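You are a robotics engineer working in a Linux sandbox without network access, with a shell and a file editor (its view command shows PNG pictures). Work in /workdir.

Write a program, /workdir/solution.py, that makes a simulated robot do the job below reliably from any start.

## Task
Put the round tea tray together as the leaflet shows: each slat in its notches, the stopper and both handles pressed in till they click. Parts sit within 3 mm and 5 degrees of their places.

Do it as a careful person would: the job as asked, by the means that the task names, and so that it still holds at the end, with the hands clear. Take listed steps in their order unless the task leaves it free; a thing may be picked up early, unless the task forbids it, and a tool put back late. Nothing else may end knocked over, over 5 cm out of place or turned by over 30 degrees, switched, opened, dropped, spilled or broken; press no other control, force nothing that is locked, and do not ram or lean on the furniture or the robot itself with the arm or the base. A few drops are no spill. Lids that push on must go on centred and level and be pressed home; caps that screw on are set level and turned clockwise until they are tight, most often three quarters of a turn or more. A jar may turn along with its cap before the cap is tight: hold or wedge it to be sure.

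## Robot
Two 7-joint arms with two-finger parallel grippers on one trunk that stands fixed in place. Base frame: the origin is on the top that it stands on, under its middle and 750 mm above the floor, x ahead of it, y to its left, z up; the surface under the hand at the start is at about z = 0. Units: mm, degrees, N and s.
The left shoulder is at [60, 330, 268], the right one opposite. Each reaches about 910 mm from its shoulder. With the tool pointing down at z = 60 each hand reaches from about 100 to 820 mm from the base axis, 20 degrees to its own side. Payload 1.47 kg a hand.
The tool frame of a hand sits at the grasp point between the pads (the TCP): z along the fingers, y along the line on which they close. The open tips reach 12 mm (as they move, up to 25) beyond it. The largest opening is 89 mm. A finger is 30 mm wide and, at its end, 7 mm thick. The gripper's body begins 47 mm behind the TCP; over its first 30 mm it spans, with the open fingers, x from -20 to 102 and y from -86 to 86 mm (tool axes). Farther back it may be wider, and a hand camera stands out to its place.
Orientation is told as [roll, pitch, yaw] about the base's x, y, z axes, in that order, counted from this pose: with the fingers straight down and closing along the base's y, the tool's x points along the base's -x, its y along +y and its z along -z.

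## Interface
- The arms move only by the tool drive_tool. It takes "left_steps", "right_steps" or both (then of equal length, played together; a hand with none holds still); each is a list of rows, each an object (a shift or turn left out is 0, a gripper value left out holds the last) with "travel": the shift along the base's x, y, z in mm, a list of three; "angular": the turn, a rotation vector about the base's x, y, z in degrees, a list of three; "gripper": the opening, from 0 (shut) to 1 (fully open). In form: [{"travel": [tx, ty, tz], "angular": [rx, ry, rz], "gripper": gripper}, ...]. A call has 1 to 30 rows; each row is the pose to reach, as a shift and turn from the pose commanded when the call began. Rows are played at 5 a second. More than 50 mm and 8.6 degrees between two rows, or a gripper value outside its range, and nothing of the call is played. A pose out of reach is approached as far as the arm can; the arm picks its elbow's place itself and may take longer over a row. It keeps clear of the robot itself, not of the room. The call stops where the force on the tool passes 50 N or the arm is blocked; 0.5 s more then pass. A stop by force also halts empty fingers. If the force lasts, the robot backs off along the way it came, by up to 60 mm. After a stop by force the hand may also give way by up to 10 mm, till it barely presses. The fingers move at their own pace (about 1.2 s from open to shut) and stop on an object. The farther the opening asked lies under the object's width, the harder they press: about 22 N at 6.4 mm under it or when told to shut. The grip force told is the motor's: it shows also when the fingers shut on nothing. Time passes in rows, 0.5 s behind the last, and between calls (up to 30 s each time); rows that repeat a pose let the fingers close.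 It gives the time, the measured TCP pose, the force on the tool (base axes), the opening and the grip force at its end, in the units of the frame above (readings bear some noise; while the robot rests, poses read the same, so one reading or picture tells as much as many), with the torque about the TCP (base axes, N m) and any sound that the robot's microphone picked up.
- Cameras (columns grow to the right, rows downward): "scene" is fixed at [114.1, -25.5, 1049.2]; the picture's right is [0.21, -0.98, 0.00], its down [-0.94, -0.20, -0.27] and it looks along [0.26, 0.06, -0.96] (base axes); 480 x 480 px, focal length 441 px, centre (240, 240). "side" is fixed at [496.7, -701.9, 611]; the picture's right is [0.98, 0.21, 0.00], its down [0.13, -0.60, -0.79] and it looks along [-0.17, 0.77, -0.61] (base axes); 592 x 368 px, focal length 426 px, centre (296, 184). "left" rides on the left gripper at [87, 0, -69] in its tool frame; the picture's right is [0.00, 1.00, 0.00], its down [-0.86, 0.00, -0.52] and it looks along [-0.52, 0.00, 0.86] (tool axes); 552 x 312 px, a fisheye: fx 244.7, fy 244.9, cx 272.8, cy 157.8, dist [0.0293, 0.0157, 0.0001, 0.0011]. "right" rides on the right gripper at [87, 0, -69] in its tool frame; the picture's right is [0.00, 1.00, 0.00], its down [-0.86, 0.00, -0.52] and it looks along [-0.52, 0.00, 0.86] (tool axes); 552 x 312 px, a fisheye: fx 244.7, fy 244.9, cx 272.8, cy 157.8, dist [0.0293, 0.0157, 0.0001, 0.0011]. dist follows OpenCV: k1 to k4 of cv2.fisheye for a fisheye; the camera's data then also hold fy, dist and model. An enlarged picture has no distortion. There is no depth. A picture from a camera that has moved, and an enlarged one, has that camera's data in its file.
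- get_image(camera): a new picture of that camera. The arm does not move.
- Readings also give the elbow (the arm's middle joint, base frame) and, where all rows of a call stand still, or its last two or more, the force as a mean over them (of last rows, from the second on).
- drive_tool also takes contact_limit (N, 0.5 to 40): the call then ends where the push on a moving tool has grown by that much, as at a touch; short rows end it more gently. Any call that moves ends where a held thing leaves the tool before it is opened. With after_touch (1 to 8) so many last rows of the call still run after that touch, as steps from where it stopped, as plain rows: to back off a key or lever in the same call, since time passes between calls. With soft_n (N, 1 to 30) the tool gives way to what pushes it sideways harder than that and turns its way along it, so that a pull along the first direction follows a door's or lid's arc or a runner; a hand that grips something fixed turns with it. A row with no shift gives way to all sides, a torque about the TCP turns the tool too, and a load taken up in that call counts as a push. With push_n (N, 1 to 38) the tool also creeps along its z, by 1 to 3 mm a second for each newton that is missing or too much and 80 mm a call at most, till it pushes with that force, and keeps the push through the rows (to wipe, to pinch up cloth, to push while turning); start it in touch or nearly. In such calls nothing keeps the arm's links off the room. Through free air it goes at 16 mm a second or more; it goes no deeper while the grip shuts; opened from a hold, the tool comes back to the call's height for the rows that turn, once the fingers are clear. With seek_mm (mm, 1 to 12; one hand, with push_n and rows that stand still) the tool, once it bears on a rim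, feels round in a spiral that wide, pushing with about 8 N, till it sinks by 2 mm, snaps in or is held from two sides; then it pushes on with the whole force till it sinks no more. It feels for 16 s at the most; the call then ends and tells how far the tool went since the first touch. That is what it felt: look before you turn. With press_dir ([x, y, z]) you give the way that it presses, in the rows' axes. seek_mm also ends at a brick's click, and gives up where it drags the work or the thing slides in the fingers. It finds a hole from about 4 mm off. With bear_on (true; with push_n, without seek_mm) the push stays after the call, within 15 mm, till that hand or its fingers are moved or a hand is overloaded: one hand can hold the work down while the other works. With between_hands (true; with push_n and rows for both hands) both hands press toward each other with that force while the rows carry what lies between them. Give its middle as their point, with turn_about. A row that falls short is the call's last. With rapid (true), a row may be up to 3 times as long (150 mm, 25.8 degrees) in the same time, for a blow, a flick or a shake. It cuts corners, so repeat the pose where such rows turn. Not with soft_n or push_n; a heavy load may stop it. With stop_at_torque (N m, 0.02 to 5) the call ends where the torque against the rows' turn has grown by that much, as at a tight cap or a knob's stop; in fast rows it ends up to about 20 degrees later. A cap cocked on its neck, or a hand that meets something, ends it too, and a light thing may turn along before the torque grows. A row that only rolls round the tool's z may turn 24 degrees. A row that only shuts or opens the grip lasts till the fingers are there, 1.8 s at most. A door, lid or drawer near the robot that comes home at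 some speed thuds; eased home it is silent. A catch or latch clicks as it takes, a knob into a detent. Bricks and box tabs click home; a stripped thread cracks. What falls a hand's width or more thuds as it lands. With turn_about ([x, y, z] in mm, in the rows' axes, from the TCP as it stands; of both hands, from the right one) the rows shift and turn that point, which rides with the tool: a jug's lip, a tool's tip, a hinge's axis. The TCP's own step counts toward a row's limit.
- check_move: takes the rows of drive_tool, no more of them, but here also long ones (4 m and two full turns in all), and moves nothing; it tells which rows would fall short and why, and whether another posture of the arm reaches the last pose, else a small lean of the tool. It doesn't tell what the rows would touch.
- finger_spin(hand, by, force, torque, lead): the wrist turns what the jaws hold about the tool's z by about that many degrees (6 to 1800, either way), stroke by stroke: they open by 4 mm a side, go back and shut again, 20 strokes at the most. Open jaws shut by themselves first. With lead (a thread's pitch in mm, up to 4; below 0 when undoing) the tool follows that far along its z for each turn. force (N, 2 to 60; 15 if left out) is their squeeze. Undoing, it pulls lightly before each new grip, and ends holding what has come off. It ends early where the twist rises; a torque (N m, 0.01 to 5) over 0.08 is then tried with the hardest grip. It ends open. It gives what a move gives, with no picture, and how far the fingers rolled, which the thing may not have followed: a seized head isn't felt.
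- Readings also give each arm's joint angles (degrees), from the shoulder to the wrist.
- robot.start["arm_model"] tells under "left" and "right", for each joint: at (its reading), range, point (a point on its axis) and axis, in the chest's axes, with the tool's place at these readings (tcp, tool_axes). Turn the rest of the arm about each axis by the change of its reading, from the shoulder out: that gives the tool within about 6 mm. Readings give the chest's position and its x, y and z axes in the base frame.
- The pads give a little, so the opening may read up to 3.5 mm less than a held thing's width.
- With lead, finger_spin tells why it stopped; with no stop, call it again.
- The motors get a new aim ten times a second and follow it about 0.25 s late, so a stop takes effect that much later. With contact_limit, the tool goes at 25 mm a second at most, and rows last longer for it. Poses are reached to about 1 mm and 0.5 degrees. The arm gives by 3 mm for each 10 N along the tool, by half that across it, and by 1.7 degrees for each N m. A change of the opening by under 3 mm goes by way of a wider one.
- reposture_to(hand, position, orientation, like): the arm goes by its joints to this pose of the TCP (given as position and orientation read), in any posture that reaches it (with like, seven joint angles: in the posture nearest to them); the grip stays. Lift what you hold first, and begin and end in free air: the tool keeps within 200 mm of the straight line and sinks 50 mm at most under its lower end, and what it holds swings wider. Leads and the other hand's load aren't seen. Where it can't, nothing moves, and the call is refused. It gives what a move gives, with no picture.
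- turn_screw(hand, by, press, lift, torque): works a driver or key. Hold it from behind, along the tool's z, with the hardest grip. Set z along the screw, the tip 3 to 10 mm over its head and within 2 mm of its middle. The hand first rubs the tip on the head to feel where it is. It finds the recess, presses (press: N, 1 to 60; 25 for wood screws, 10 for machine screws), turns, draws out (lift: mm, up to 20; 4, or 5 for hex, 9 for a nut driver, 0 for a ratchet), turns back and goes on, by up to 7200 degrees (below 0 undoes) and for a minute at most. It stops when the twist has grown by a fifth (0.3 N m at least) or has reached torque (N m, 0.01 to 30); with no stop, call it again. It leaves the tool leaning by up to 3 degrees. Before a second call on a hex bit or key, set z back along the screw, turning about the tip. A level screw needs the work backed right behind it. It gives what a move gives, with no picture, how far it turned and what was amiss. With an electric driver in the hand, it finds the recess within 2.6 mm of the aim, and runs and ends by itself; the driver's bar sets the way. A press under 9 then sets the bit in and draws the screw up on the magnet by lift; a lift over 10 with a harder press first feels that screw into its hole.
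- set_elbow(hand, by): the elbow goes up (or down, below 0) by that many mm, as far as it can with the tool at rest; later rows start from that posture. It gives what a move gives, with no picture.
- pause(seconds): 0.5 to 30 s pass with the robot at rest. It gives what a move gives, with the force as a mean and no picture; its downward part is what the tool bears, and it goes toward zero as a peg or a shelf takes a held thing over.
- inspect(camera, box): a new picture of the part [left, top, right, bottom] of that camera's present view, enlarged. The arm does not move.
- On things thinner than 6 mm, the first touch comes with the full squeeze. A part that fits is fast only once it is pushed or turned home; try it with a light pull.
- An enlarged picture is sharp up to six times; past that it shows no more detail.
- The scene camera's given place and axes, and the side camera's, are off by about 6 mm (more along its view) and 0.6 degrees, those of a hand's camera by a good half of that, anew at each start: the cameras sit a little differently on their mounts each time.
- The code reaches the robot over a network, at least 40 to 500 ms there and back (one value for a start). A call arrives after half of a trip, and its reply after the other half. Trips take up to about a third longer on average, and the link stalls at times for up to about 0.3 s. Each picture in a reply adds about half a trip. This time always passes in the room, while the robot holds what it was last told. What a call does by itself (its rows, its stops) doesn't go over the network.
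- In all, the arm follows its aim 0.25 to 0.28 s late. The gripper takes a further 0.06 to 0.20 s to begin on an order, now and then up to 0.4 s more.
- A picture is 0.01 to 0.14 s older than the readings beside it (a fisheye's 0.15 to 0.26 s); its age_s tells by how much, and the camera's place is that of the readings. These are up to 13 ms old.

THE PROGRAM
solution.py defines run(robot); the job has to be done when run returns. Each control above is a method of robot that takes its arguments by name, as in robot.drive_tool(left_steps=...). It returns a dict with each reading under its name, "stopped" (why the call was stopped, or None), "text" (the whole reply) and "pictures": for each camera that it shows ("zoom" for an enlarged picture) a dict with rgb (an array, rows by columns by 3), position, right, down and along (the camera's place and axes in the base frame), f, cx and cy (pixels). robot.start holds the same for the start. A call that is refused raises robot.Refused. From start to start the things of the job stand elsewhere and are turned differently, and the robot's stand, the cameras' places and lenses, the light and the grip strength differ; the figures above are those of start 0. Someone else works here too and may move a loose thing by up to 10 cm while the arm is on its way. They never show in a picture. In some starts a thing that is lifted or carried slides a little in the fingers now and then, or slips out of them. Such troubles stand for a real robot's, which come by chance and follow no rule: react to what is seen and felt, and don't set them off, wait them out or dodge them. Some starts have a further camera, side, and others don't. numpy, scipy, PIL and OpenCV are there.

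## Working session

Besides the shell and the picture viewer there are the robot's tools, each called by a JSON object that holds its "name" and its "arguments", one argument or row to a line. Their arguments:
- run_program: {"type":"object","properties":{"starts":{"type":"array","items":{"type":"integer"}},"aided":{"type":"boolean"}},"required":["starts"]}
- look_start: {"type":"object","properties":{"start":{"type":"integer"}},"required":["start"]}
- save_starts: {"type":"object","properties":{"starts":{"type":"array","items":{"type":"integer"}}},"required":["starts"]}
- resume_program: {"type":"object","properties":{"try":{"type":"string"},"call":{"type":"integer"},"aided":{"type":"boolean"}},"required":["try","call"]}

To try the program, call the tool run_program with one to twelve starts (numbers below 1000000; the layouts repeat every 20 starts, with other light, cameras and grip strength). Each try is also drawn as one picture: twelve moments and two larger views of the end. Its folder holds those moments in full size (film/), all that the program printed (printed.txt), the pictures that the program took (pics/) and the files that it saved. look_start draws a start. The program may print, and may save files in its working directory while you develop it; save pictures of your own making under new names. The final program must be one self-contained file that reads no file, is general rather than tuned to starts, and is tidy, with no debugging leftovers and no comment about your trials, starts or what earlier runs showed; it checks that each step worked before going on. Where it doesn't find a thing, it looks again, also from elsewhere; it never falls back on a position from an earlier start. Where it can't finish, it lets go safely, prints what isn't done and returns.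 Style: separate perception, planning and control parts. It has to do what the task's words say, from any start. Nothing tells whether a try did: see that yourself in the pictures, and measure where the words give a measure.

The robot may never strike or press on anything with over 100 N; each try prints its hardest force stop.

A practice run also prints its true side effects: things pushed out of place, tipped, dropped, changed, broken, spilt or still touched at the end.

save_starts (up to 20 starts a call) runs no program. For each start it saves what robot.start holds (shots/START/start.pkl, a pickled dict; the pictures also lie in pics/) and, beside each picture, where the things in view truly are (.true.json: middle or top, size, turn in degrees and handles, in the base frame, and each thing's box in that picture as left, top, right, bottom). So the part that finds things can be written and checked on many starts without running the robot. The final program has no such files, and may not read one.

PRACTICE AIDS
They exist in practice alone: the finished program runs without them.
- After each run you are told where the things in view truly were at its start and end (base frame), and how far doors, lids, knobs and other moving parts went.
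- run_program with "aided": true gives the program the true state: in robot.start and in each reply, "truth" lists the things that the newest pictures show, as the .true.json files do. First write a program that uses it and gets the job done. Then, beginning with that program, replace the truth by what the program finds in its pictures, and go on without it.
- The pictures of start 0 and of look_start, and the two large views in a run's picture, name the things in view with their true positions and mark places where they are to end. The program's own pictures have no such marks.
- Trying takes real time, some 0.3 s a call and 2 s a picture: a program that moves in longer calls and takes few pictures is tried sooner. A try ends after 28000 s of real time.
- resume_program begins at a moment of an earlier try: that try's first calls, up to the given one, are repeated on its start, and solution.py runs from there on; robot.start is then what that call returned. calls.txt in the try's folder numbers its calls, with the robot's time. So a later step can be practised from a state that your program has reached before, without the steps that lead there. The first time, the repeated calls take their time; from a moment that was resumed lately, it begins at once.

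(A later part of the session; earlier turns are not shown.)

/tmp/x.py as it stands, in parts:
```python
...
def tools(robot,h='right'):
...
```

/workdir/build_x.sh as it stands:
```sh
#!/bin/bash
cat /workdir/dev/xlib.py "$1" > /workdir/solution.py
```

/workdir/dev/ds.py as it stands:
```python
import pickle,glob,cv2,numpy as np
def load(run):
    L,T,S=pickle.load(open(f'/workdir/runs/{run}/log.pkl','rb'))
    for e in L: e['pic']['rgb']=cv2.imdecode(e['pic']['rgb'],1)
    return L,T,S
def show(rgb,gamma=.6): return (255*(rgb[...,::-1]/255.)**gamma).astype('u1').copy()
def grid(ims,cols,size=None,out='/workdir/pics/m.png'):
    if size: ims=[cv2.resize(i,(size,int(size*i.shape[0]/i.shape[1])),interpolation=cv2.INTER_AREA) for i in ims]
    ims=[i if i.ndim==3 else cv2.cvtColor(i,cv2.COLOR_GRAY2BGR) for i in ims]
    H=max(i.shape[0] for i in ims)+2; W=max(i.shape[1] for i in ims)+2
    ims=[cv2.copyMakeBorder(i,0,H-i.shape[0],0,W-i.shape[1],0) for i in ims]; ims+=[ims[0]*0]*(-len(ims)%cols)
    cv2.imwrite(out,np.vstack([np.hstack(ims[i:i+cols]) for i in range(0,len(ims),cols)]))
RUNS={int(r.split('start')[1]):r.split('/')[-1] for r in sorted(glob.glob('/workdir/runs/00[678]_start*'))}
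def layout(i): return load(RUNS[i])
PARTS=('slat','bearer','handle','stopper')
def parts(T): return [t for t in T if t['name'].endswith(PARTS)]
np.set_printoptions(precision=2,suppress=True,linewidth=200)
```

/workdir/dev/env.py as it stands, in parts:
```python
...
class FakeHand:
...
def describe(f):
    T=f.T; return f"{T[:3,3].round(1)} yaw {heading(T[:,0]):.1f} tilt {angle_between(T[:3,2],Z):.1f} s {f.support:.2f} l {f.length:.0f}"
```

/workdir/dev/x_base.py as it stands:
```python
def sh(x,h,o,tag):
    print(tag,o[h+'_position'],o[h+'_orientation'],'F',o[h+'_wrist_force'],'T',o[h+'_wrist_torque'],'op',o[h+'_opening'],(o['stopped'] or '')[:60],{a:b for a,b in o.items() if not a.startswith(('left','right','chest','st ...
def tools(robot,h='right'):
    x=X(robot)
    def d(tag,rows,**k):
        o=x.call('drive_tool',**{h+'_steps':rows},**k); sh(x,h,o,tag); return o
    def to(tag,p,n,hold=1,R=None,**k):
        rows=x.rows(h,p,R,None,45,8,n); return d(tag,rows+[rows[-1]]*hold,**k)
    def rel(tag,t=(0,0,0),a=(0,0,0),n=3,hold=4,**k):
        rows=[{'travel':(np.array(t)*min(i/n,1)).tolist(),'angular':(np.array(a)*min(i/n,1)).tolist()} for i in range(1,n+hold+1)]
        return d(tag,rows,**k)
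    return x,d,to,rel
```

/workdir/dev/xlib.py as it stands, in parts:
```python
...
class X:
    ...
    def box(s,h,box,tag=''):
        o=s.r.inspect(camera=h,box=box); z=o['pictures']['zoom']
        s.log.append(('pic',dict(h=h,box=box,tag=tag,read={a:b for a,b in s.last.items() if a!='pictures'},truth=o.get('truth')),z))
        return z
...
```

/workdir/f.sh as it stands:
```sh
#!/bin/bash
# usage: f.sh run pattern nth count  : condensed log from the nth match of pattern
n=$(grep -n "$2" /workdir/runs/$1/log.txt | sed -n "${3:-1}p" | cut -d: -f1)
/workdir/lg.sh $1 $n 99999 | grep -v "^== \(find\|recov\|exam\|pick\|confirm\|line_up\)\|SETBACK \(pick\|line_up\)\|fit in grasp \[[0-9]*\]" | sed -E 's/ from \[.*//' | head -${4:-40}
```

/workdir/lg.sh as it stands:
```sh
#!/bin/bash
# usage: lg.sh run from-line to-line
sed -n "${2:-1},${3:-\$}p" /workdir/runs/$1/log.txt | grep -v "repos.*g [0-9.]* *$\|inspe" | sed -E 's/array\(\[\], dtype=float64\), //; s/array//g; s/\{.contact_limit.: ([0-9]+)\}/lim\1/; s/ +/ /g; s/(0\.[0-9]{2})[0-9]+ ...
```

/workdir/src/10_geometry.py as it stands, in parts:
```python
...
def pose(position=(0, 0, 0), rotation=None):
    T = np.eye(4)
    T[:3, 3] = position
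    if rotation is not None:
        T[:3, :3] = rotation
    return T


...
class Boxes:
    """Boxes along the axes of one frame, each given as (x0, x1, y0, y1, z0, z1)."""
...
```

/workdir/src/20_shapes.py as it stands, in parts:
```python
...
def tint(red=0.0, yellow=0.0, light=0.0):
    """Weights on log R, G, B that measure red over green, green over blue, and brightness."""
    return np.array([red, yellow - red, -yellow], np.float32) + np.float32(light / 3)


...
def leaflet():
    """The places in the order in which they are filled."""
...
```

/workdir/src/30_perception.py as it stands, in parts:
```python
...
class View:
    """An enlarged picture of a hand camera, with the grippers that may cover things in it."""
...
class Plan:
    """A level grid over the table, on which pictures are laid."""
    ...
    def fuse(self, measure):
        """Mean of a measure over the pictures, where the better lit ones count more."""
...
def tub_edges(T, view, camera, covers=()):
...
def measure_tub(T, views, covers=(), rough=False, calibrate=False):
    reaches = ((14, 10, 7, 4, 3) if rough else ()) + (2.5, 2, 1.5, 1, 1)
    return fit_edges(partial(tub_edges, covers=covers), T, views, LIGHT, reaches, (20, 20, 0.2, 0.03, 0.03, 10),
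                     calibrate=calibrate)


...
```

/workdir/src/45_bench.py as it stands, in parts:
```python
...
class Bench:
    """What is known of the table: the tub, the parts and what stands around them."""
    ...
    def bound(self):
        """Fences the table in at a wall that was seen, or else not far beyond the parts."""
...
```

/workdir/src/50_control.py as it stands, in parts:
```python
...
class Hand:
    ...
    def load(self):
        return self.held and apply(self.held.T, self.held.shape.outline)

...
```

```bash
cd /workdir; ./f.sh 014_start203 "== insert right handle" 2 14; cat > dev/rv.py <<'E'
from env import *
def runview(run,n):
    raw,T,side,err,shields,tool,held=pickle.load(open(f'/workdir/runs/{run}/v/{n}.pkl','rb'))
    h=FakeHand(side); h.camera_error=err
    p=dict(raw); p['rgb']=cv2.imdecode(raw['rgb'],1)
    v=View(p,T,h,[Boxes(l,t) for l,t in shields]); v.rgb=p['rgb']; v.tool=tool; v.held=held; v.n=n; return v
def fits(run):
    out=[]; f=open(f'/workdir/runs/{run}/fits.pkl','rb')
    try:
        while True: out.append(pickle.load(f))
    except EOFError: return out
def dots(v,px,size=500,cols=None):
    im=np.ascontiguousarray(np.clip(255*(v.rgb[...,::-1]/np.percentile(v.rgb,99.5))**0.7,0,255).astype(np.uint8))
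    for k,P in enumerate(px):
        for u in P: cv2.circle(im,tuple(int(round(x*8)) for x in u),9,[(0,0,255),(255,0,0),(0,255,0)][k],-1,cv2.LINE_AA,3)
    s=size/max(im.shape[:2]); im=cv2.resize(im,None,fx=s,fy=s,interpolation=cv2.INTER_AREA); t=np.zeros((size,size,3),np.uint8); t[:im.shape[0],:im.shape[1]]=im[:size,:size]
    cv2.putText(t,str(v.n),(4,16),0,.5,(0,255,255),1); return t
def mont(ims,n=3,fn='/tmp/a.png'):
    ims=list(ims); ims+=[np.zeros_like(ims[0])]*(-len(ims)%n); cv2.imwrite(fn,np.vstack([np.hstack(ims[k:k+n]) for k in range(0,len(ims),n)]))
E
cd dev; python - <<'E'
from rv import *
T=pose((252,-0.5,0))
cov=[Fit(T@p.T,p.shape).box() for p in leaflet() if p.shape.long]
V=[runview('014_start203',n) for n in (372,382,385,387,390,355)]
mont([dots(v,[tub_edges(T,v,v.T,cov)[1]]) for v in V])
for r in (False,True): print(describe(measure_tub(T,V[1:5],cov,rough=r)))
E
```

```text
== insert right handle[0. -106.1 56.5] [260. -107.1 81.] yaw 0.7 pitch -1.3 roll -180.0
 #375 r (2, [0.3, -0.5, -0.2]) -> [259.8, -106.9, 109.2] F [-0.6, -0.4, -0.9] o 8.6 
 #376 r (4, [0., 0., -17.6]) lim4 -> [259.8, -107.1, 92.0] F [0.3, -0.4, -0.2] o 8.6 
 #377 r (17, [0., 0., -15.]) lim6 -> [260.1, -106.6, 79.3] F [-1.1, 1.3, 0.0] o 8.6 row 17 : TOUCH {'heard': 'snap'}
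 #378 r (12, [0., 0., -10.2]) lim18 -> [259.9, -106.7, 79.2] F [0.5, 0.6, 0.7] o 8.6 row 8 : TOUCH {'heard': 'pop'}
 #379 r (2, 0.19) -> [260.0, -106.7, 79.1] F [0.1, 0.3, -0.1] o 17.2 
 #380 r (6, [0.6, -0., 25.]) lim6 -> [260.8, -106.9, 104.6] F [1.1, 0.6, 0.6] o 17.2 
 #381 r (3, [0., 0., 35.]) -> [261.3, -107.0, 139.7] F [-0.1, 0.0, -0.5] o 17.2 
 m_tub [382, 385] [252.1 -3.1 -0.1] yaw -0.4 pitch 0.0 roll -0.0 s 0.51 l 302
 m_fitted [382, 385] handle [252.4 -106.3 55.6] yaw 1.6 pitch -2.2 roll -0.2 s 0.56 l 167
 m_tub [382, 385, 387, 390] [252. -3.2 -0.2] yaw -0.4 pitch 0.0 roll -0.0 s 0.43 l 360
== survey
 spot_tub [392, 394, 396, 399, 401, 403] None
== survey
[252.3  -0.4   0. ] yaw -0.4 tilt 0.0 s 0.61 l 502
[252.   -3.1  -0.2] yaw -0.4 tilt 0.0 s 0.42 l 493
```

View /tmp/a.png

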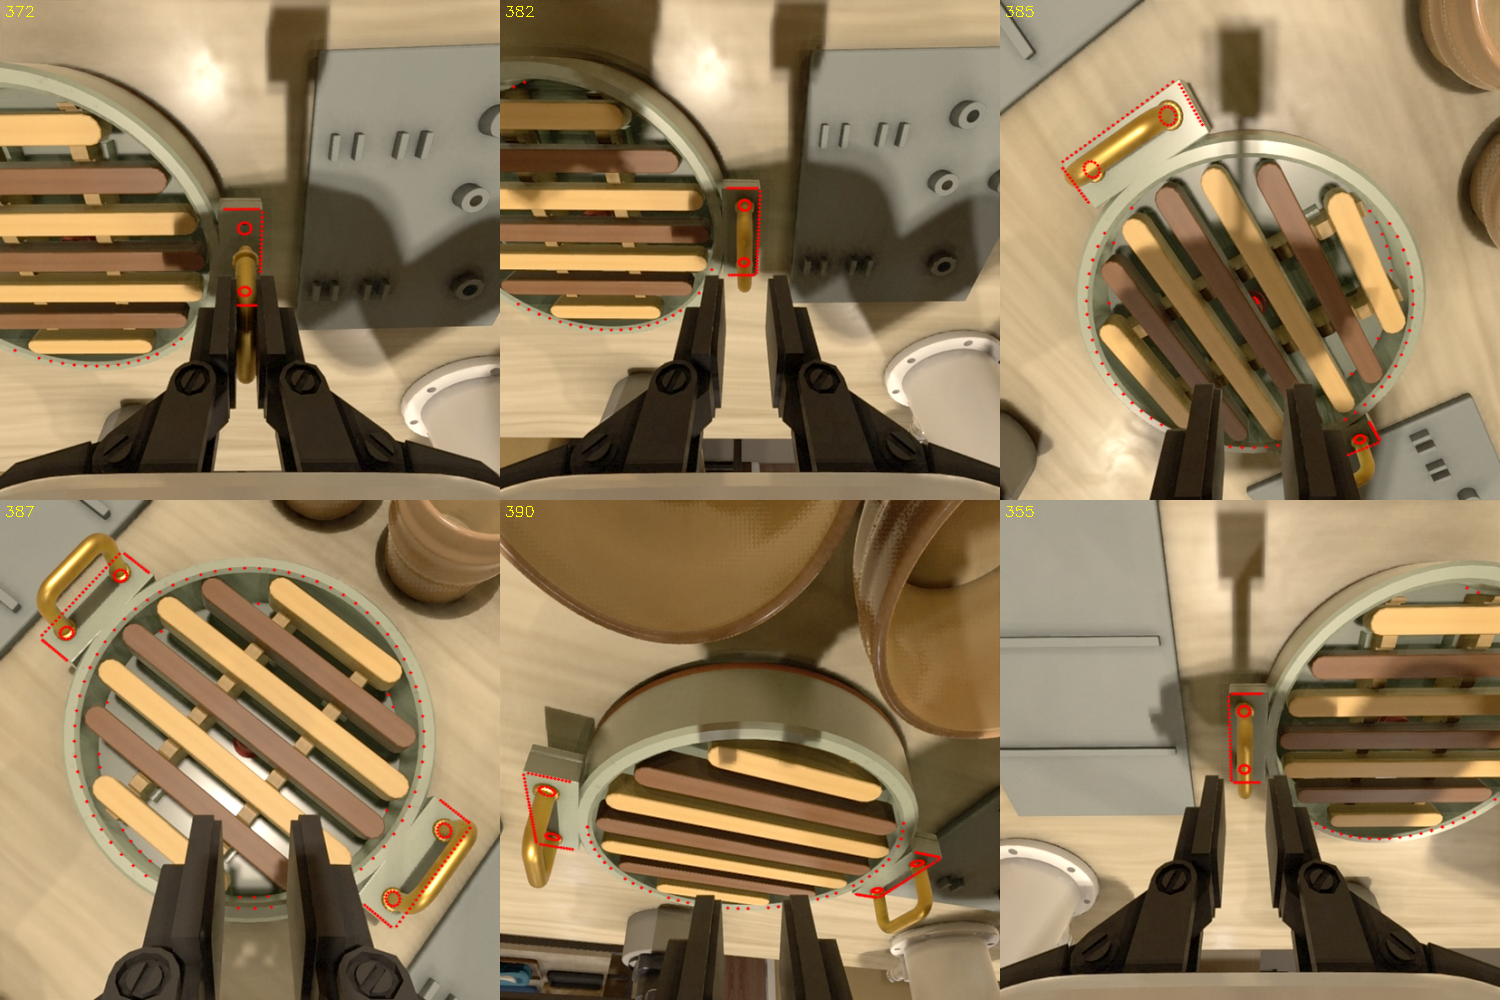

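```bash
cd /workdir; grep -ho "'heard': '[^']*'" runs/01[0-4]*/log.txt | sort | uniq -c; for r in runs/01[0-4]*; do n=$(grep -n "pop'" $r/log.txt | cut -d: -f1); for k in $n; do echo $r; ./lg.sh $(basename $r) $((k-2)) $((k+2)); done; done; ls runs/014_start203; grep -n -i -B2 -A2 "pop" runs/014_start203/calls.txt | head
```

```text
      4 'heard': 'pop'
     24 'heard': 'snap'
runs/014_start202
 #352 l (4, [0., 0., -17.7]) lim4 -> [297.2, 105.8, 91.5] F [0.3, -0.4, 0.9] o 7.3 
 #353 l (17, [0., 0., -15.]) lim6 -> [297.0, 106.0, 80.1] F [0.0, 0.6, -0.5] o 7.3 row 15 : TOUCH {'heard': 'snap'}
 #354 l (12, [0., 0., -10.2]) lim18 -> [297.1, 105.9, 80.0] F [-0.4, 0.8, 0.7] o 7.3 row 8 : TOUCH {'heard': 'pop'}
 #355 l (2, 0.18) -> [297.1, 105.9, 80.0] F [-0.4, -0.6, -0.8] o 15.6 
 #356 l (6, [-0., 0., 25.]) lim6 -> [296.0, 105.4, 104.7] F [0.0, 0.1, -1.0] o 15.6 
runs/014_start203
 #376 r (4, [0., 0., -17.6]) lim4 -> [259.8, -107.1, 92.0] F [0.3, -0.4, -0.2] o 8.6 
 #377 r (17, [0., 0., -15.]) lim6 -> [260.1, -106.6, 79.3] F [-1.1, 1.3, 0.0] o 8.6 row 17 : TOUCH {'heard': 'snap'}
 #378 r (12, [0., 0., -10.2]) lim18 -> [259.9, -106.7, 79.2] F [0.5, 0.6, 0.7] o 8.6 row 8 : TOUCH {'heard': 'pop'}
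 #379 r (2, 0.19) -> [260.0, -106.7, 79.1] F [0.1, 0.3, -0.1] o 17.2 
 #380 r (6, [0.6, -0., 25.]) lim6 -> [260.8, -106.9, 104.6] F [1.1, 0.6, 0.6] o 17.2 
runs/014_start212
 #79 r (10, [0., 0., -50.1]) lim4 -> [250.3, 50.3, 54.4] F [0.5, -0.8, -0.3] o 14.0 
 #80 r (16, [0., 0., -14.]) lim6 -> [249.6, 50.3, 44.0] F [-1.0, -0.3, 1.1] o 14.0 row 14 : TOUCH {'heard': 'snap'}
 #81 r (12, [0., 0., -10.2]) lim18 -> [249.5, 50.4, 43.9] F [0.2, -0.4, 0.6] o 14.0 row 9 : TOUCH {'heard': 'pop'}
 #82 r (2, 0.25) -> [249.6, 50.4, 43.8] F [-0.1, 0.0, 0.5] o 22.7 
 #83 r (6, [-12.5, 0., 21.6]) lim6 -> [236.8, 50.6, 65.1] F [0.4, 0.5, -0.8] o 22.7 
runs/014_start215
 #338 r (12, [0., 0., -10.2]) lim18 -> [308.9, 58.1, 77.7] F [-4.7, -3.8, 14.6] o 8.3 
 #339 r (2, [0., 0., 4.4]) -> [308.9, 56.5, 78.4] F [-2.9, -3.6, 10.3] o 8.3 
 #340 r (2, 0.19) -> [308.9, 56.2, 78.6] F [-0.5, 0.1, -0.2] o 17.6 {'heard': 'pop'}
 #341 r (6, [-0.1, 0.1, 25.]) lim6 -> [309.2, 55.7, 98.5] F [0.6, 0.5, -0.3] o 17.6 
 #342 r (3, [0., 0., 35.]) -> [309.6, 54.7, 133.2] F [-0.5, 0.4, 0.8] o 17.6 
calls.txt
film
film.png
fits.pkl
log.txt
pics
printed.txt
solution.py
state_109.pkl
state_131.pkl
state_157.pkl
state_182.pkl
state_211.pkl
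state_238.pkl
state_260.pkl
state_292.pkl
state_322.pkl
state_357.pkl
state_62.pkl
state_87.pkl
vgrep: runs/010_start10/log.txt: No such file or directory
grep: runs/012_start110/log.txt: No such file or directory
grep: runs/013_start10/log.txt: No such file or directory
```

```bash
cd /workdir; cat dev/x_base.py - > /tmp/x.py <<'E'
def run(robot):
    x,d,to,rel=tools(robot)
    rel('pull1',(0,0,1.2),n=2,hold=4)
    rel('back',(0,0,-1.2),n=2,hold=4)
    for k in range(3):
        o=rel('press',(0,0,-10.2),n=11,hold=1,contact_limit=18)
        if 'pop' in str(o.get('heard')): print([l for l in o['text'].split('\n') if not l.startswith(('left','right','chest'))]); break
    for k in range(5): rel('pull',(0,0,1.2),n=2,hold=4)
    rel('seat',(0,0,-10),n=11,hold=1,contact_limit=6)
    rel('seat',(0,0,-5),n=6,hold=1,contact_limit=10)
    for k in range(8):
        o=rel('pull',(0,0,1.2),n=2,hold=4)
        if o.get('heard'): print([l for l in o['text'].split('\n') if not l.startswith(('left','right','chest'))]); break
    rel('seat',(0,0,-12),n=13,hold=1,contact_limit=6)
    rel('pull',(0,0,1.2),n=2,hold=4)
E
./build_x.sh /tmp/x.py; grep -h -B3 -A4 "'snap'" runs/014_start215/log.txt | grep drive | sed -E 's/array//g; s/ +/ /g; s/\{.contact_limit.: ([0-9]+)\}/lim\1/' | cut -c1-170 | tail -12
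```

```text
 #338 t=550 drive r (12, ([ 0. , 0. , -10.2]), '') lim18 -> [308.9, 58.1, 77.7] F [-4.7, -3.8, 14.6] o 8.3 g 23.2 
 #339 t=551 drive r (2, ([0. , 0. , 4.4]), '') -> [308.9, 56.5, 78.4] F [-2.9, -3.6, 10.3] o 8.3 g 23.1 
 #340 t=552 drive r (2, ([], dtype=float64), 0.1943820224719101) -> [308.9, 56.2, 78.6] F [-0.5, 0.1, -0.2] o 17.6 g 0.1 {'heard': 'pop'}
 #341 t=554 drive r (6, ([-0.1, 0.1, 25. ]), '') lim6 -> [309.2, 55.7, 98.5] F [0.6, 0.5, -0.3] o 17.6 g 0.0 
 #394 t=656 drive l (2, ([ 0.4, 0.3, -0.5]), '') -> [296.8, -156.1, 109.6] F [-0.2, 0.4, -0.8] o 7.5 g 22.5 
 #395 t=658 drive l (4, ([ 0. , 0. , -17.5]), '') lim4 -> [296.8, -156.7, 91.6] F [-0.1, -0.3, -0.4] o 7.5 g 23.6 
 #396 t=662 drive l (17, ([ 0., 0., -15.]), '') lim6 -> [296.9, -156.6, 81.0] F [-1.1, 0.2, 0.7] o 7.5 g 23.1 row 15 : TOUCH 
 #397 t=664 drive l (12, ([ 0. , 0. , -10.2]), '') lim18 -> [296.6, -157.9, 78.3] F [-5.9, 4.5, 13.7] o 8.3 g 22.8 {'heard': 'snap'}
 #398 t=665 drive l (2, ([0. , 0. , 4.1]), '') -> [296.8, -156.1, 79.3] F [-4.8, 4.6, 8.4] o 7.6 g 23.0 
 #399 t=667 drive l (2, ([], dtype=float64), 0.1865168539325843) -> [296.8, -155.9, 79.3] F [-0.3, -1.3, 0.2] o 16.7 g 0.1 
 #400 t=669 drive l (6, ([ 0.1, -0.1, 25. ]), '') lim6 -> [296.8, -157.1, 100.7] F [0.1, 0.1, -0.3] o 16.7 g 0.0 
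 #401 t=670 drive l (3, ([ 0., 0., 35.]), '') -> [297.8, -156.1, 135.7] F [-0.3, -0.6, -0.7] o 16.7 g 0.0 
```

{"name": "resume_program", "arguments": {
  "try": "014_start212",
  "call": 80
}}

```text
start 212: the program ran to its end; ended at 171 s after 16 calls; force stops 0; side effects: tray bung is still touched; picture: runs/019_start212/film.png
truly, at the start (base frame, mm): longest dark slat middle [267.0, 280.0, 20.0], turned 0.0 degrees; long pale slat middle [266.0, 214.0, 20.0], turned 167.0 degrees; long pale slat middle [267.0, 338.0, 20.0], turned 0.0 degrees; short dark slat middle [321.0, 399.0, 17.0], turned -148.0 degrees; short dark slat middle [267.0, 309.0, 20.0], turned 0.0 degrees; short pale slat middle [510.0, 231.0, 7.0], turned 164.0 degrees; short pale slat middle [444.0, 372.0, 7.0], turned 178.0 degrees; notched bearer middle [247.0, -109.0, 20.0], turned 1.0 degrees; notched bearer middle [210.0, -175.0, 18.0], turned 0.0 degrees; brass handle middle [352.0, -198.0, 10.0], turned 10.0 degrees; brass handle middle [154.0, -309.0, 22.0], turned 47.0 degrees; red drain stopper middle [157.0, -239.0, 19.0], turned 8.0 degrees; kettle lid button middle [452.0, -145.0, 148.0], slid to -0.0 (shut 0.0, open 3.0); kettle lid middle [456.0, -122.0, 207.0], turned to 80.0 degrees (shut 0.0, open 80.0); leather tray middle [584.0, -511.0, 11.0], turned -89.0 degrees; kettle switch middle [451.0, -151.0, 16.0], turned to 0.0 degrees (shut 0.0, open 14.0)
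truly, at the end (base frame, mm): longest dark slat middle [267.0, 280.0, 20.0], turned 0.0 degrees; long pale slat middle [266.0, 214.0, 20.0], turned 167.0 degrees; long pale slat middle [267.0, 338.0, 20.0], turned 0.0 degrees; short dark slat middle [321.0, 399.0, 17.0], turned -148.0 degrees; short dark slat middle [267.0, 309.0, 20.0], turned 0.0 degrees; short pale slat middle [510.0, 231.0, 7.0], turned 164.0 degrees; short pale slat middle [444.0, 372.0, 7.0], turned 178.0 degrees; notched bearer middle [247.0, -109.0, 20.0], turned 1.0 degrees; notched bearer middle [210.0, -175.0, 18.0], turned 0.0 degrees; brass handle middle [352.0, -198.0, 10.0], turned 10.0 degrees; red drain stopper middle [252.0, 50.0, 15.0], turned 91.0 degrees; stoneware tub middle [252.0, 50.0, 21.0], turned -90.0 degrees; stoneware cup middle [419.0, 37.0, 35.0], turned 111.0 degrees; stoneware cup middle [419.0, 125.0, 35.0], turned 44.0 degrees; bearer board middle [249.0, -171.0, 9.0], turned -89.0 degrees; slat board middle [312.0, 280.0, 7.0], turned -90.0 degrees
truly, parts that move: kettle lid button slides from 0 (shut) to 3 (open) mm: -0 at the start, -0 to -0 on the way, -0 at the end; kettle lid turns from 0 (shut) to 80 (open) degrees: 80 at the start, 80 to 80 on the way, 80 at the end; kettle switch turns from 0 (shut) to 14 (open) degrees: 0 at the start, 0 to 0 on the way, 0 at the end; earbud case lid turns from 0 (shut) to 100 (open) degrees: -0 at the start, -0 to -0 on the way, -0 at the end
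pull1 [249.9, 49.8, 43.7] [-0.3, 30.0, 179.6] F [-0.2, 0.5, -3.0] T [0.08, 0.0, -0.01] op 13.8  {}
back [249.9, 49.8, 43.7] [-0.3, 30.0, 179.6] F [-0.8, -1.0, 0.9] T [0.02, 0.0, 0.0] op 13.8  {}
press [249.8, 49.8, 43.7] [-0.2, 30.1, 179.6] F [0.0, 0.1, -0.4] T [-0.06, -0.03, -0.03] op 13.8 stopped in row 9 (right hand): the force on the tool changed {}
press [249.8, 49.8, 43.7] [-0.2, 30.1, 179.6] F [0.3, 0.8, 0.2] T [-0.03, -0.02, 0.01] op 13.8 stopped in row 9 (right hand): the force on the tool changed {}
press [249.8, 49.8, 43.7] [-0.2, 30.1, 179.7] F [-0.3, -0.2, 0.3] T [-0.04, 0.0, -0.01] op 13.8 stopped in row 8 (right hand): the force on the tool changed {}
pull [249.8, 49.8, 43.7] [-0.3, 30.0, 179.7] F [-2.5, 1.5, -1.9] T [0.01, 0.02, -0.01] op 13.8  {}
pull [250.3, 50.1, 45.9] [-0.3, 30.0, 179.6] F [0.3, -0.6, 0.0] T [-0.03, -0.01, -0.01] op 13.8  {'heard': 'pop'}
pull [250.4, 49.8, 46.8] [-0.3, 30.0, 179.6] F [-0.2, -0.9, 0.1] T [0.04, 0.0, -0.01] op 13.8  {}
pull [250.4, 49.9, 47.9] [-0.3, 30.0, 179.6] F [-0.5, -0.5, 0.3] T [0.01, -0.03, -0.02] op 13.8  {}
pull [249.1, 49.8, 49.8] [-0.3, 30.0, 179.6] F [0.6, 0.3, -0.4] T [-0.01, 0.0, -0.04] op 13.8  {}
seat [249.9, 49.5, 43.5] [-0.3, 30.0, 179.6] F [-0.3, -0.7, 0.3] T [0.01, -0.03, -0.03] op 13.8 stopped in row 9 (right hand): the force on the tool changed {'heard': 'snap'}
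seat [249.9, 49.5, 43.5] [-0.3, 30.1, 179.6] F [-0.1, 0.2, 0.4] T [0.0, -0.02, -0.05] op 13.8 stopped in row 7 (right hand): the force on the tool changed {}
pull [249.9, 49.5, 43.5] [-0.3, 30.0, 179.6] F [0.0, 0.9, -4.1] T [0.04, -0.01, -0.01] op 13.8  {}
pull [250.0, 49.6, 45.4] [-0.3, 30.0, 179.6] F [0.3, 0.2, -0.2] T [0.01, -0.03, -0.02] op 13.8  {'heard': 'pop'}
['clock: 167.4', 'heard: pop']
seat [249.9, 49.6, 43.4] [-0.3, 30.1, 179.6] F [-0.6, 1.1, 1.1] T [-0.01, -0.01, 0.0] op 13.8 stopped in row 5 (right hand): the force on the tool changed {'heard': 'snap'}
pull [249.9, 49.6, 43.4] [-0.3, 30.0, 179.6] F [0.3, 0.3, -4.2] T [0.03, 0.0, -0.02] op 13.8  {}
```

```bash
cd /workdir; grep -E "spot_parts|measure_part" runs/014_start212/log.txt | sed -E 's/\[[0-9, ]+\] //; s/ +/ /g' | cut -c1-110 | head -32
```

```text
 spot_parts bearer [ 246.5 -108.7 19.8] yaw 1.2 pitch 2.2 roll -5.9 s 0.72 l 635 15.1s
 spot_parts longest dark slat [266.3 280.2 19.4] yaw 0.1 pitch 1.0 roll 2.0 s 0.84 l 468 15.1s
 spot_parts long pale slat [264.9 338.5 16. ] yaw 0.6 pitch -1.5 roll -3.5 s 0.77 l 444 15.1s
 spot_parts bearer [ 210.1 -173.4 17.9] yaw -0.1 pitch 4.5 roll 79.9 s 0.74 l 642 15.1s
 spot_parts long pale slat [266.6 213.7 22.3] yaw 167.3 pitch 0.1 roll 2.7 s 0.73 l 555 15.1s
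 spot_parts short dark slat [320.6 399.1 14.7] yaw 33.3 pitch -2.6 roll 0.7 s 0.61 l 488 15.1s
 spot_parts short dark slat [275.5 309.1 17. ] yaw 0.1 pitch -1.0 roll 2.0 s 0.51 l 409 15.1s
 spot_parts short pale slat [509.8 230.7 9.2] yaw 164.1 pitch 1.5 roll -0.6 s 0.82 l 434 15.1s
 spot_parts short pale slat [443.6 371.1 9.1] yaw 178.3 pitch 0.6 roll 1.0 s 0.71 l 432 15.1s
 spot_parts stopper [ 157.3 -238.8 17.3] yaw -87.0 pitch -1.3 roll 9.3 s 0.86 l 91 15.1s
 spot_parts handle [ 352.5 -198.2 11.3] yaw 14.4 pitch -12.9 roll 96.5 s 0.70 l 287 15.1s
 spot_parts handle [ 150.6 -308.4 16.7] yaw 138.6 pitch -1.5 roll 1.6 s 0.69 l 276 15.1s
 measure_part stopper [ 157.4 -239. 19.1] yaw 67.6 pitch 1.0 roll -1.0 s 0.90 l 72 0.9s
 measure_part bearer [ 210.1 -174.4 17.8] yaw 0.1 pitch 4.4 roll 81.4 s 0.71 l 740 1.0s
 measure_part None 1.0s
 measure_part long pale slat [267.2 338.1 19.8] yaw -0.0 pitch -0.0 roll 2.7 s 0.80 l 571 0.7s
 measure_part long pale slat [266.1 213.7 20.3] yaw 167.0 pitch -0.4 roll 2.4 s 0.68 l 514 0.9s
 spot_parts longest dark slat [250.9 309.7 20.6] yaw -0.0 pitch 0.6 roll 2.5 s 0.70 l 499 14.2s
 spot_parts long pale slat [ 246.9 -108.8 18.8] yaw 0.9 pitch 0.5 roll 1.5 s 0.79 l 490 14.2s
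 spot_parts long pale slat [267.6 214.3 22.4] yaw 167.1 pitch 0.1 roll 1.0 s 0.76 l 489 14.2s
 spot_parts short dark slat [321.8 400.6 13.6] yaw 34.5 pitch -4.7 roll -0.2 s 0.57 l 548 14.2s
 spot_parts bearer [266.9 338.3 15.5] yaw 1.9 pitch -3.9 roll 160.5 s 0.53 l 724 14.2s
 spot_parts short dark slat [296.4 280.7 20.1] yaw 0.1 pitch 1.9 roll 90.1 s 0.47 l 454 14.2s
 spot_parts short pale slat [509.8 231.3 8.9] yaw 163.9 pitch 1.5 roll -0.3 s 0.91 l 430 14.2s
 spot_parts short pale slat [444.4 371.8 8.5] yaw 178.0 pitch -0.2 roll 1.2 s 0.78 l 346 14.2s
 spot_parts handle [ 150.9 -308.4 16.3] yaw 137.8 pitch 0.2 roll -0.9 s 0.76 l 273 14.2s
 spot_parts handle [ 352.5 -198.2 10.8] yaw 13.9 pitch -13.0 roll 96.4 s 0.71 l 257 14.2s
 measure_part long pale slat [267. 338.1 19.6] yaw -0.1 pitch -0.2 roll 2.9 s 0.79 l 573 1.0s
 measure_part bearer [ 247.3 -109.2 20. ] yaw 1.1 pitch 0.2 roll -0.5 s 0.69 l 704 0.9s
 measure_part longest dark slat [251.4 309. 21.4] yaw -0.1 pitch -0.5 roll 2.1 s 0.48 l 573 0.3s
 measure_part long pale slat [267.1 338.2 20.4] yaw -0.1 pitch 0.1 roll 2.3 s 0.79 l 573 0.8s
 measure_part long pale slat [266.2 213.8 20.3] yaw 167.1 pitch -0.2 roll 2.6 s 0.69 l 500 1.0s
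```

```bash
cd /workdir; ./f.sh 014_start217 "== fill handle" 1 200 | grep -v "^== \|spot_" | sed -n '10,52p' | cut -c1-150
```

```text
 held [-9. 0.2 21.6] yaw -89.4 pitch -0.3 roll -78.2 50
 #364 l (4, [0.7, -25.1, -24.2]) -> [285.1, 34.1, 176.5] F [0.4, 0.9, -0.1] o 17.2 
 #365 l (5, [-0.2, -28.2, -22.4]) lim4 -> [285.2, 5.1, 153.5] F [-0.7, 0.5, -0.4] o 17.2 
 #366 l (9, [-0.1, -11., -8.7]) lim3 -> [285.3, -5.6, 145.8] F [-0.3, -0.3, 0.0] o 17.2 
 #367 l (2, 0.0) -> [285.6, -5.4, 145.3] F [0.9, 0.4, -0.4] o 7.7 
 #368 r (2, 0.66) -> [290.2, -35.5, 150.7] F [-0.1, 0.5, -0.4] o 59.2 
 #369 r (6, [-0., -19.2, 16.1]) lim6 -> [290.7, -54.6, 166.2] F [-1.2, 0.1, 0.0] o 59.2 
 #370 r (4, [-0., -38.3, 32.1]) -> [289.8, -93.3, 198.4] F [-0.2, -0.1, -0.5] o 59.2 
 m_held [373] handle [304.9 56.4 89.9] yaw 177.8 pitch -1.6 roll 1.5 s 0.63 l 104
 check_held [] handle [301.2 55.9 85.] yaw 179.5 pitch -0.1 roll 0.1 s 0.53 l 85
 held [3.9 0. 24.7] yaw -179.9 pitch -0.0 roll -180.0 8
 m_tub [373] [304.6 -51.4 0.] yaw 1.6 pitch -0.0 roll 0.0 s 0.76 l 147
 m_tub [375, 377] [301.6 -50.1 -0.1] yaw -0.3 pitch -0.0 roll 0.0 s 0.79 l 518
 m_held [379] handle [304.6 56.6 90.] yaw 178.8 pitch 6.0 roll 1.0 s 0.65 l 99
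 check_held [] handle [302. 56.5 85.9] yaw 179.5 pitch -0.2 roll -0.1 s 0.52 l 84
 m_held [379, 381, 383] handle [303.5 56.3 86.7] yaw 179.7 pitch -0.9 roll 0.7 s 0.62 l 71
 held [4.5 0.2 23.9] yaw -179.9 pitch 0.7 roll -179.2 8
 m_tub [379] [304.3 -50.2 -0.1] yaw 1.5 pitch -0.0 roll 0.0 s 0.80 l 150
 m_tub [386, 388] [301.6 -50.2 -0.2] yaw -0.3 pitch -0.0 roll 0.0 s 0.80 l 522
 m_held [390] handle [304.1 56.5 89.9] yaw 179.0 pitch 9.8 roll 0.8 s 0.66 l 99
 check_held [] handle [300.9 56.3 85.] yaw 180.0 pitch -0.0 roll 0.0 s 0.55 l 84
 m_held [390, 392] handle [301.4 56.6 85.1] yaw 179.9 pitch 0.1 roll -0.4 s 0.65 l 107
 held [4. -0.1 23.8] yaw -179.9 pitch 0.6 roll -179.7 8
 m_tub [390] [305.8 -50.6 -0.2] yaw 2.4 pitch -0.0 roll 0.0 s 0.75 l 138
 m_tub [395, 397] [301.8 -50.8 -0.3] yaw -0.3 pitch -0.0 roll 0.0 s 0.80 l 518
 m_held [399] handle [303.9 55.3 89.1] yaw 179.0 pitch 5.1 roll 0.4 s 0.64 l 101
 check_held [] handle [301.8 55.1 85.6] yaw 179.5 pitch 0.1 roll -0.1 s 0.54 l 86
 held [3.7 -0. 23.8] yaw -179.7 pitch 0.6 roll -179.7 8
 m_tub [399] [304.1 -51.2 -0.3] yaw 1.6 pitch -0.0 roll 0.0 s 0.71 l 159
 #400 l (2, [-0.4, -0.3, 0.]) -> [298.6, 54.8, 109.4] F [0.7, 0.6, 0.0] o 7.7 
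 #401 l (5, [0., 0., -18.3]) lim4 -> [298.3, 55.1, 90.7] F [0.1, 0.4, -0.9] o 7.7 
 #402 l (17, [0., 0., -15.]) lim6 -> [298.7, 55.1, 87.7] F [0.5, 0.1, 0.9] o 7.7 row 7 : TOUCH 
 #403 l (6, [0., 0., -2.5]) -> [298.6, 55.0, 87.5] F [-1.2, 1.5, 3.7] o 7.7 
 #404 l (3, [0., 0., 4.6]) -> [298.3, 54.9, 89.5] F [-0.1, -0.1, -0.6] o 7.7 
 #405 l (2, [-0.7, 0.9, -0.2]) -> [297.2, 55.8, 89.3] F [-0.1, 0.5, -0.3] o 7.7 
 #406 l (15, [0., 0., -13.5]) lim6 -> [297.9, 55.3, 87.2] F [0.4, 0.5, 0.4] o 7.7 row 6 : TOUCH 
 #407 l (6, [0., 0., -2.5]) -> [297.6, 55.3, 85.6] F [0.4, 0.4, -0.1] o 7.7 
 #408 l (3, [0., 0., 6.5]) -> [297.0, 55.7, 91.2] F [0.2, 0.5, -1.1] o 7.7 
 #409 l (2, [-1.1, -1., -1.6]) -> [296.6, 54.4, 89.4] F [-0.3, -0.4, -1.0] o 7.7 
 #410 l (15, [0., 0., -13.5]) lim6 -> [296.8, 54.7, 87.7] F [-0.1, 1.1, -0.3] o 7.7 row 5 : TOUCH 
 #411 l (6, [0., 0., -2.5]) -> [296.8, 54.9, 87.4] F [0.5, 0.7, 3.5] o 7.7 
 #412 l (3, [0., 0., 4.7]) -> [296.8, 54.7, 89.7] F [0.3, -0.2, -0.3] o 7.7 
 #413 l (2, [1.8, 1.8, -0.3]) -> [298.5, 56.1, 89.4] F [0.8, 0.3, -0.1] o 7.7 
```

```bash
cd /workdir; cat dev/x_base.py - > /tmp/x.py <<'E'
def run(robot):
    x,d,to,rel=tools(robot,'left')
    def seek():
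        t=x.last['clock']
        o=d('seek',[{}]*3,push_n=9,seek_mm=4); print('   ',round(o['clock']-t,1),[l for l in o['text'].split('\n') if not l.startswith(('left','right','chest','clock'))])
        return o
    seek()
    home=np.array(x.last['left_position']); R=x.pose('left')[1]
    rel('rest',n=1,hold=4)
    for off in ((2,0),(-2,1),(0,-2),(1.5,1.5),(3,0),(0,3)):
        for k in range(4):
            o=rel('pull',(0,0,1.5),n=2,hold=3)
            if o.get('heard'): break
        to('up',np.r_[home[:2],92],6,R=R)
        to('aside',np.r_[home[:2]+off,91],2,R=R)
        o=to('down',np.r_[home[:2]+off,75],16,R=R,contact_limit=6)
        if not o.get('heard'): seek()
    d('open',[{'gripper':0.2}]*2)
    rel('up',(0,0,40),n=6,hold=1)
    robot.inspect(camera='left',box=[120,0,432,312])
E
./build_x.sh /tmp/x.py
```

```text
(no output)
```

{"name": "resume_program", "arguments": {
  "try": "014_start217",
  "call": 402
}}

```text
start 217: the program ran to its end; ended at 804 s after 38 calls; force stops 0; side effects: none; picture: runs/020_start217/film.png
truly, at the start (base frame, mm): longest dark slat middle [317.0, 180.0, 20.0], turned 0.0 degrees; long pale slat middle [265.0, 65.0, 7.0], turned -6.0 degrees; long pale slat middle [317.0, 238.0, 20.0], turned 0.0 degrees; short dark slat middle [543.0, 243.0, 7.0], turned -103.0 degrees; short dark slat middle [317.0, 209.0, 20.0], turned 0.0 degrees; short pale slat middle [379.0, 300.0, 12.0], turned 120.0 degrees; short pale slat middle [302.0, 300.0, 17.0], turned -71.0 degrees; notched bearer middle [302.0, -220.0, 20.0], turned 0.0 degrees; notched bearer middle [332.0, -194.0, 12.0], turned 177.0 degrees; brass handle middle [236.0, -291.0, 30.0], turned 88.0 degrees; brass handle middle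 [420.0, -337.0, 10.0], turned 124.0 degrees; red drain stopper middle [219.0, -408.0, 11.0], turned 79.0 degrees; kettle lid middle [506.0, -222.0, 207.0], turned to 80.0 degrees (shut 0.0, open 80.0); kettle lid button middle [502.0, -245.0, 148.0], slid to -0.0 (shut 0.0, open 3.0); electric kettle middle [511.0, -190.0, 74.0], turned -99.0 degrees; stoneware cup middle [468.0, -63.0, 35.0], turned 111.0 degrees
truly, at the end (base frame, mm): longest dark slat middle [303.0, -47.0, 35.0], turned -89.0 degrees; long pale slat middle [279.0, -46.0, 35.0], turned -89.0 degrees; long pale slat middle [325.0, -46.0, 35.0], turned -90.0 degrees; short dark slat middle [256.0, -49.0, 35.0], turned 90.0 degrees; short dark slat middle [348.0, -47.0, 35.0], turned -90.0 degrees; short pale slat middle [233.0, -48.0, 35.0], turned 91.0 degrees; short pale slat middle [371.0, -46.0, 35.0], turned -90.0 degrees; notched bearer middle [302.0, -21.0, 22.0], turned 1.0 degrees; notched bearer middle [302.0, -73.0, 22.0], turned -179.0 degrees; brass handle middle [236.0, -291.0, 30.0], turned 88.0 degrees; brass handle middle [299.0, 59.0, 55.0], turned 91.0 degrees; red drain stopper middle [301.0, -47.0, 15.0], turned -35.0 degrees; stoneware tub middle [301.0, -47.0, 21.0], turned -89.0 degrees; slat board middle [362.0, 180.0, 7.0], turned -90.0 degrees; stoneware cup middle [469.0, 25.0, 35.0], turned 44.0 degrees; stoneware cup middle [468.0, -63.0, 35.0], turned 111.0 degrees
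truly, parts that move: kettle lid turns from 0 (shut) to 80 (open) degrees: 80 at the start, 80 to 80 on the way, 80 at the end; kettle lid button slides from 0 (shut) to 3 (open) mm: -0 at the start, -0 to -0 on the way, -0 at the end; earbud case lid turns from 0 (shut) to 100 (open) degrees: -0 at the start, -0 to -0 on the way, -0 at the end; kettle switch turns from 0 (shut) to 14 (open) degrees: 0 at the start, 0 to 0 on the way, 0 at the end
0.03, 0.03] op 7.6 stopped in row 3 (left hand): it sank and bears again, or is {'the left tool went since the first touch': [-4.3, 0.2, -9.0], 'heard': 'snap'}
    7.3 ['the left tool went since the first touch: [-4.3, 0.2, -9.0]', 'heard: snap', 'stopped in row 3 (left hand): it sank and bears again, or is held from two sides; the commanded pose is now the measured one']
pull [295.9, 57.4, 82.3] [0.3, -0.4, -179.4] F [-0.5, 0.5, -0.1] T [-0.01, -0.01, 0.0] op 7.6  {'heard': 'pop'}
up [298.3, 55.7, 91.7] [-0.2, -0.3, -178.9] F [0.0, 0.6, -0.6] T [0.01, 0.01, -0.04] op 7.6  {}
aside [300.7, 55.4, 91.3] [-0.2, -0.4, -178.9] F [-0.1, 0.7, -0.8] T [0.06, 0.01, 0.02] op 7.6  {}
down [300.6, 55.6, 89.4] [-0.3, -0.4, -178.9] F [0.4, 1.6, 1.2] T [0.02, -0.03, 0.0] op 7.6 stopped in row 5 (left hand): the force on the tool changed  {}
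seek [295.4, 58.3, 80.1] [0.5, -0.3, -179.0] F [-0.3, -0.5, 0.5] T [0.13, 0.01, 0.02] op 7.6 stopped in row 3 (left hand): it sank and bears again, or is {'the left tool went since the first touch': [-5.5, 2.8, -9.0], 'heard': 'snap'}
    9.3 ['the left tool went since the first touch: [-5.5, 2.8, -9.0]', 'heard: snap', 'stopped in row 3 (left hand): it sank and bears again, or is held from two sides; the commanded pose is now the measured one']
pull [295.4, 58.3, 80.1] [0.6, -0.3, -179.0] F [1.0, -2.0, -2.4] T [0.08, 0.01, 0.03] op 7.6  {}
pull [295.4, 58.1, 83.4] [0.7, -0.3, -179.0] F [0.3, -0.1, -0.3] T [-0.01, 0.02, 0.01] op 7.6  {'heard': 'pop'}
up [298.0, 55.5, 91.5] [0.1, -0.3, -179.1] F [-0.1, 0.2, -0.7] T [0.04, -0.02, -0.01] op 7.6  {}
aside [298.2, 59.4, 90.8] [0.1, -0.3, -179.1] F [0.2, -0.6, -0.9] T [-0.02, 0.03, 0.01] op 7.6  {}
down [298.3, 59.1, 89.2] [0.1, -0.3, -179.1] F [-0.4, 0.4, -0.6] T [0.01, 0.0, -0.03] op 7.6 stopped in row 4 (left hand): the force on the tool changed  {}
seek [295.2, 58.7, 80.0] [0.5, -0.3, -179.1] F [-0.1, -0.8, 0.0] T [-0.04, -0.02, 0.02] op 7.6 stopped in row 3 (left hand): it sank and bears again, or is {'the left tool went since the first touch': [-3.4, -0.1, -9.0], 'heard': 'snap'}
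    6.1 ['the left tool went since the first touch: [-3.4, -0.1, -9.0]', 'heard: snap', 'stopped in row 3 (left hand): it sank and bears again, or is held from two sides; the commanded pose is now the measured one']
open [295.2, 58.7, 80.0] [0.5, -0.3, -179.1] F [-1.1, 0.0, -0.5] T [0.0, 0.0, -0.01] op 17.8  {}
up [295.0, 58.8, 120.3] [0.5, -0.3, -179.1] F [-0.5, -0.5, 0.2] T [0.02, 0.02, -0.01] op 17.8  {}
```

```bash
cd /workdir; grep -v "^    " runs/020_start217/printed.txt | sed -E 's/stopped in row [0-9]+ \(left hand\)://; s/the left tool went since the first touch/went/; s/ T \[[^]]*\]//' | cut -c1-190 | head -24
```

```text
seek [298.0, 55.6, 80.6] [-0.1, -0.4, -179.0] F [0.4, 0.9, 0.3] op 7.6  it sank and bears again, or is {'went': [-0.4, 0.5, -0.8], 'heard': 'snap'}
rest [298.0, 55.6, 80.6] [-0.2, -0.4, -179.0] F [0.8, 0.0, -0.7] op 7.6  {}
pull [297.8, 55.6, 82.6] [-0.3, -0.2, -179.0] F [0.1, 0.2, -0.9] op 7.6  {'heard': 'pop'}
up [298.0, 55.7, 91.1] [0.2, -0.4, -179.0] F [-0.6, 0.2, 0.5] op 7.6  {}
aside [300.0, 55.5, 91.7] [-0.5, -0.6, -179.0] F [0.2, -0.8, -0.2] op 7.6  {}
down [299.9, 55.1, 89.7] [-0.5, -0.6, -179.0] F [-0.1, 0.0, 0.8] op 7.6  the force on the tool changed  {}
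seek [297.5, 55.9, 80.7] [0.2, -0.3, -179.1] F [0.6, -1.3, -0.2] op 7.6  it sank and bears again, or is {'went': [-2.8, 1.2, -8.9], 'heard': 'snap'}
pull [297.0, 55.9, 82.0] [0.2, -0.3, -179.1] F [1.0, -0.4, 0.0] op 7.6  {'heard': 'pop'}
up [298.5, 55.4, 92.1] [0.3, -0.3, -179.1] F [0.0, 0.4, -1.2] op 7.6  {}
aside [295.8, 57.0, 91.3] [-0.4, -0.5, -179.1] F [0.4, -0.2, -0.8] op 7.6  {}
down [296.4, 55.9, 80.6] [-0.2, -0.3, -178.9] F [1.1, -0.2, 0.6] op 7.6  the force on the tool changed {'heard': 'snap'}
pull [295.7, 56.3, 82.4] [-0.3, -0.4, -179.0] F [0.4, 0.2, 0.3] op 7.6  {'heard': 'pop'}
up [298.4, 56.0, 92.3] [-0.2, -0.3, -179.0] F [-0.4, -0.1, 0.0] op 7.6  {}
aside [298.4, 53.6, 90.7] [0.2, -0.6, -179.0] F [0.1, 0.2, -0.2] op 7.6  {}
down [298.3, 53.5, 89.8] [0.2, -0.6, -179.0] F [-0.2, 0.4, 0.5] op 7.6  the force on the tool changed  {}
seek [296.2, 57.2, 80.4] [0.5, -0.6, -179.5] F [-0.4, -0.8, 1.8] op 7.6  it sank and bears again, or is {'went': [-2.4, 3.9, -9.1]}
pull [296.2, 57.1, 82.3] [0.5, -0.6, -179.5] F [0.1, 0.5, -0.6] op 7.6  {}
pull [296.1, 57.1, 83.0] [0.5, -0.6, -179.5] F [-0.2, 0.0, -0.1] op 7.6  {}
pull [296.6, 56.5, 84.5] [0.5, -0.7, -179.5] F [-0.6, 0.0, -1.1] op 7.6  {}
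pull [296.4, 56.7, 86.5] [0.5, -0.7, -179.5] F [0.3, -0.3, -0.2] op 7.6  {}
up [297.8, 55.6, 91.9] [0.0, -0.5, -179.0] F [-0.3, 0.2, 0.0] op 7.6  {}
aside [299.8, 57.3, 90.8] [0.0, -0.5, -179.0] F [0.1, -0.3, -1.0] op 7.6  {}
down [299.9, 57.3, 89.2] [-0.2, -0.4, -178.9] F [-0.2, -0.2, 0.2] op 7.6  the force on the tool changed  {}
seek [295.7, 57.2, 80.3] [0.3, -0.3, -179.4] F [-0.9, -0.8, 0.7] op 7.6  it sank and bears again, or is {'went': [-4.3, 0.2, -9.0], 'heard': 'snap'}
```

```bash
cd /workdir; cat >> dev/rv.py <<'E'
def state(run,n):
    d=pickle.load(open(f'/workdir/runs/{run}/state_{n}.pkl','rb')); i=int(run.split('start')[1])%20
    S=layout(i)[2]; arms=[Arm(s,S) for s in('right','left')]; b=Bench(arms,[np.array(S[s+'_joint angles']) for s in('right','left')])
    for k,v in d['bench'].items(): setattr(b,k,v)
    by={p.shape.name:p.shape for p in leaflet()}
    b.loose=[Fit(T,by[n],s) for n,T,s in d['loose']]; b.places=leaflet(); b.fitted=dict(zip(b.places,d['fitted'])); b.bound(); return b,arms
E
ls runs/014_start212/state* runs/014_start201/state*; grep -E "measure_part.*None|spot_parts" runs/014_start212/log.txt | cut -c1-50 | uniq | head -20 | cut -c1-45 | uniq; cd dev; python - <<'E'
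from rv import *
for run,ns in (('014_start203',(392,394,396,399,401,403)),):
    V=[runview(run,n) for n in ns]
    def green(log, seen):
        lit = seen & (log @ LIGHT > np.median((log @ LIGHT)[seen]) - 0.3)
        red, yellow = (v - np.median(v[lit]) for v in (log @ tint(red=1), log @ tint(yellow=1)))
        return (red < -0.06) & (yellow > -0.13)
    plan=Plan(V,38); m=plan.fuse(green)
    cv2.imwrite('/tmp/a.png',cv2.resize((m[::-1,::-1]*255).astype(np.uint8),None,fx=2,fy=2))
E
```

```text
runs/014_start201/state_61.pkl
runs/014_start212/state_122.pkl
runs/014_start212/state_177.pkl
runs/014_start212/state_207.pkl
runs/014_start212/state_230.pkl
runs/014_start212/state_252.pkl
runs/014_start212/state_275.pkl
runs/014_start212/state_62.pkl
runs/014_start212/state_87.pkl
 spot_parts [5, 11, 17, 24, 30, 36] bearer [ 
 spot_parts [5, 11, 17, 24, 30, 36] longest d
 spot_parts [5, 11, 17, 24, 30, 36] long pale
 spot_parts [5, 11, 17, 24, 30, 36] bearer [ 
 spot_parts [5, 11, 17, 24, 30, 36] long pale
 spot_parts [5, 11, 17, 24, 30, 36] short dar
 spot_parts [5, 11, 17, 24, 30, 36] short pal
 spot_parts [5, 11, 17, 24, 30, 36] stopper [
 spot_parts [5, 11, 17, 24, 30, 36] handle [ 
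 measure_part [125, 127] None 1.0s
 spot_parts [139, 141, 143, 146, 148, 150] lo
 spot_parts [139, 141, 143, 146, 148, 150] sh
 spot_parts [139, 141, 143, 146, 148, 150] be
 spot_parts [139, 141, 143, 146, 148, 150] sh
 spot_parts [139, 141, 143, 146, 148, 150] ha
```

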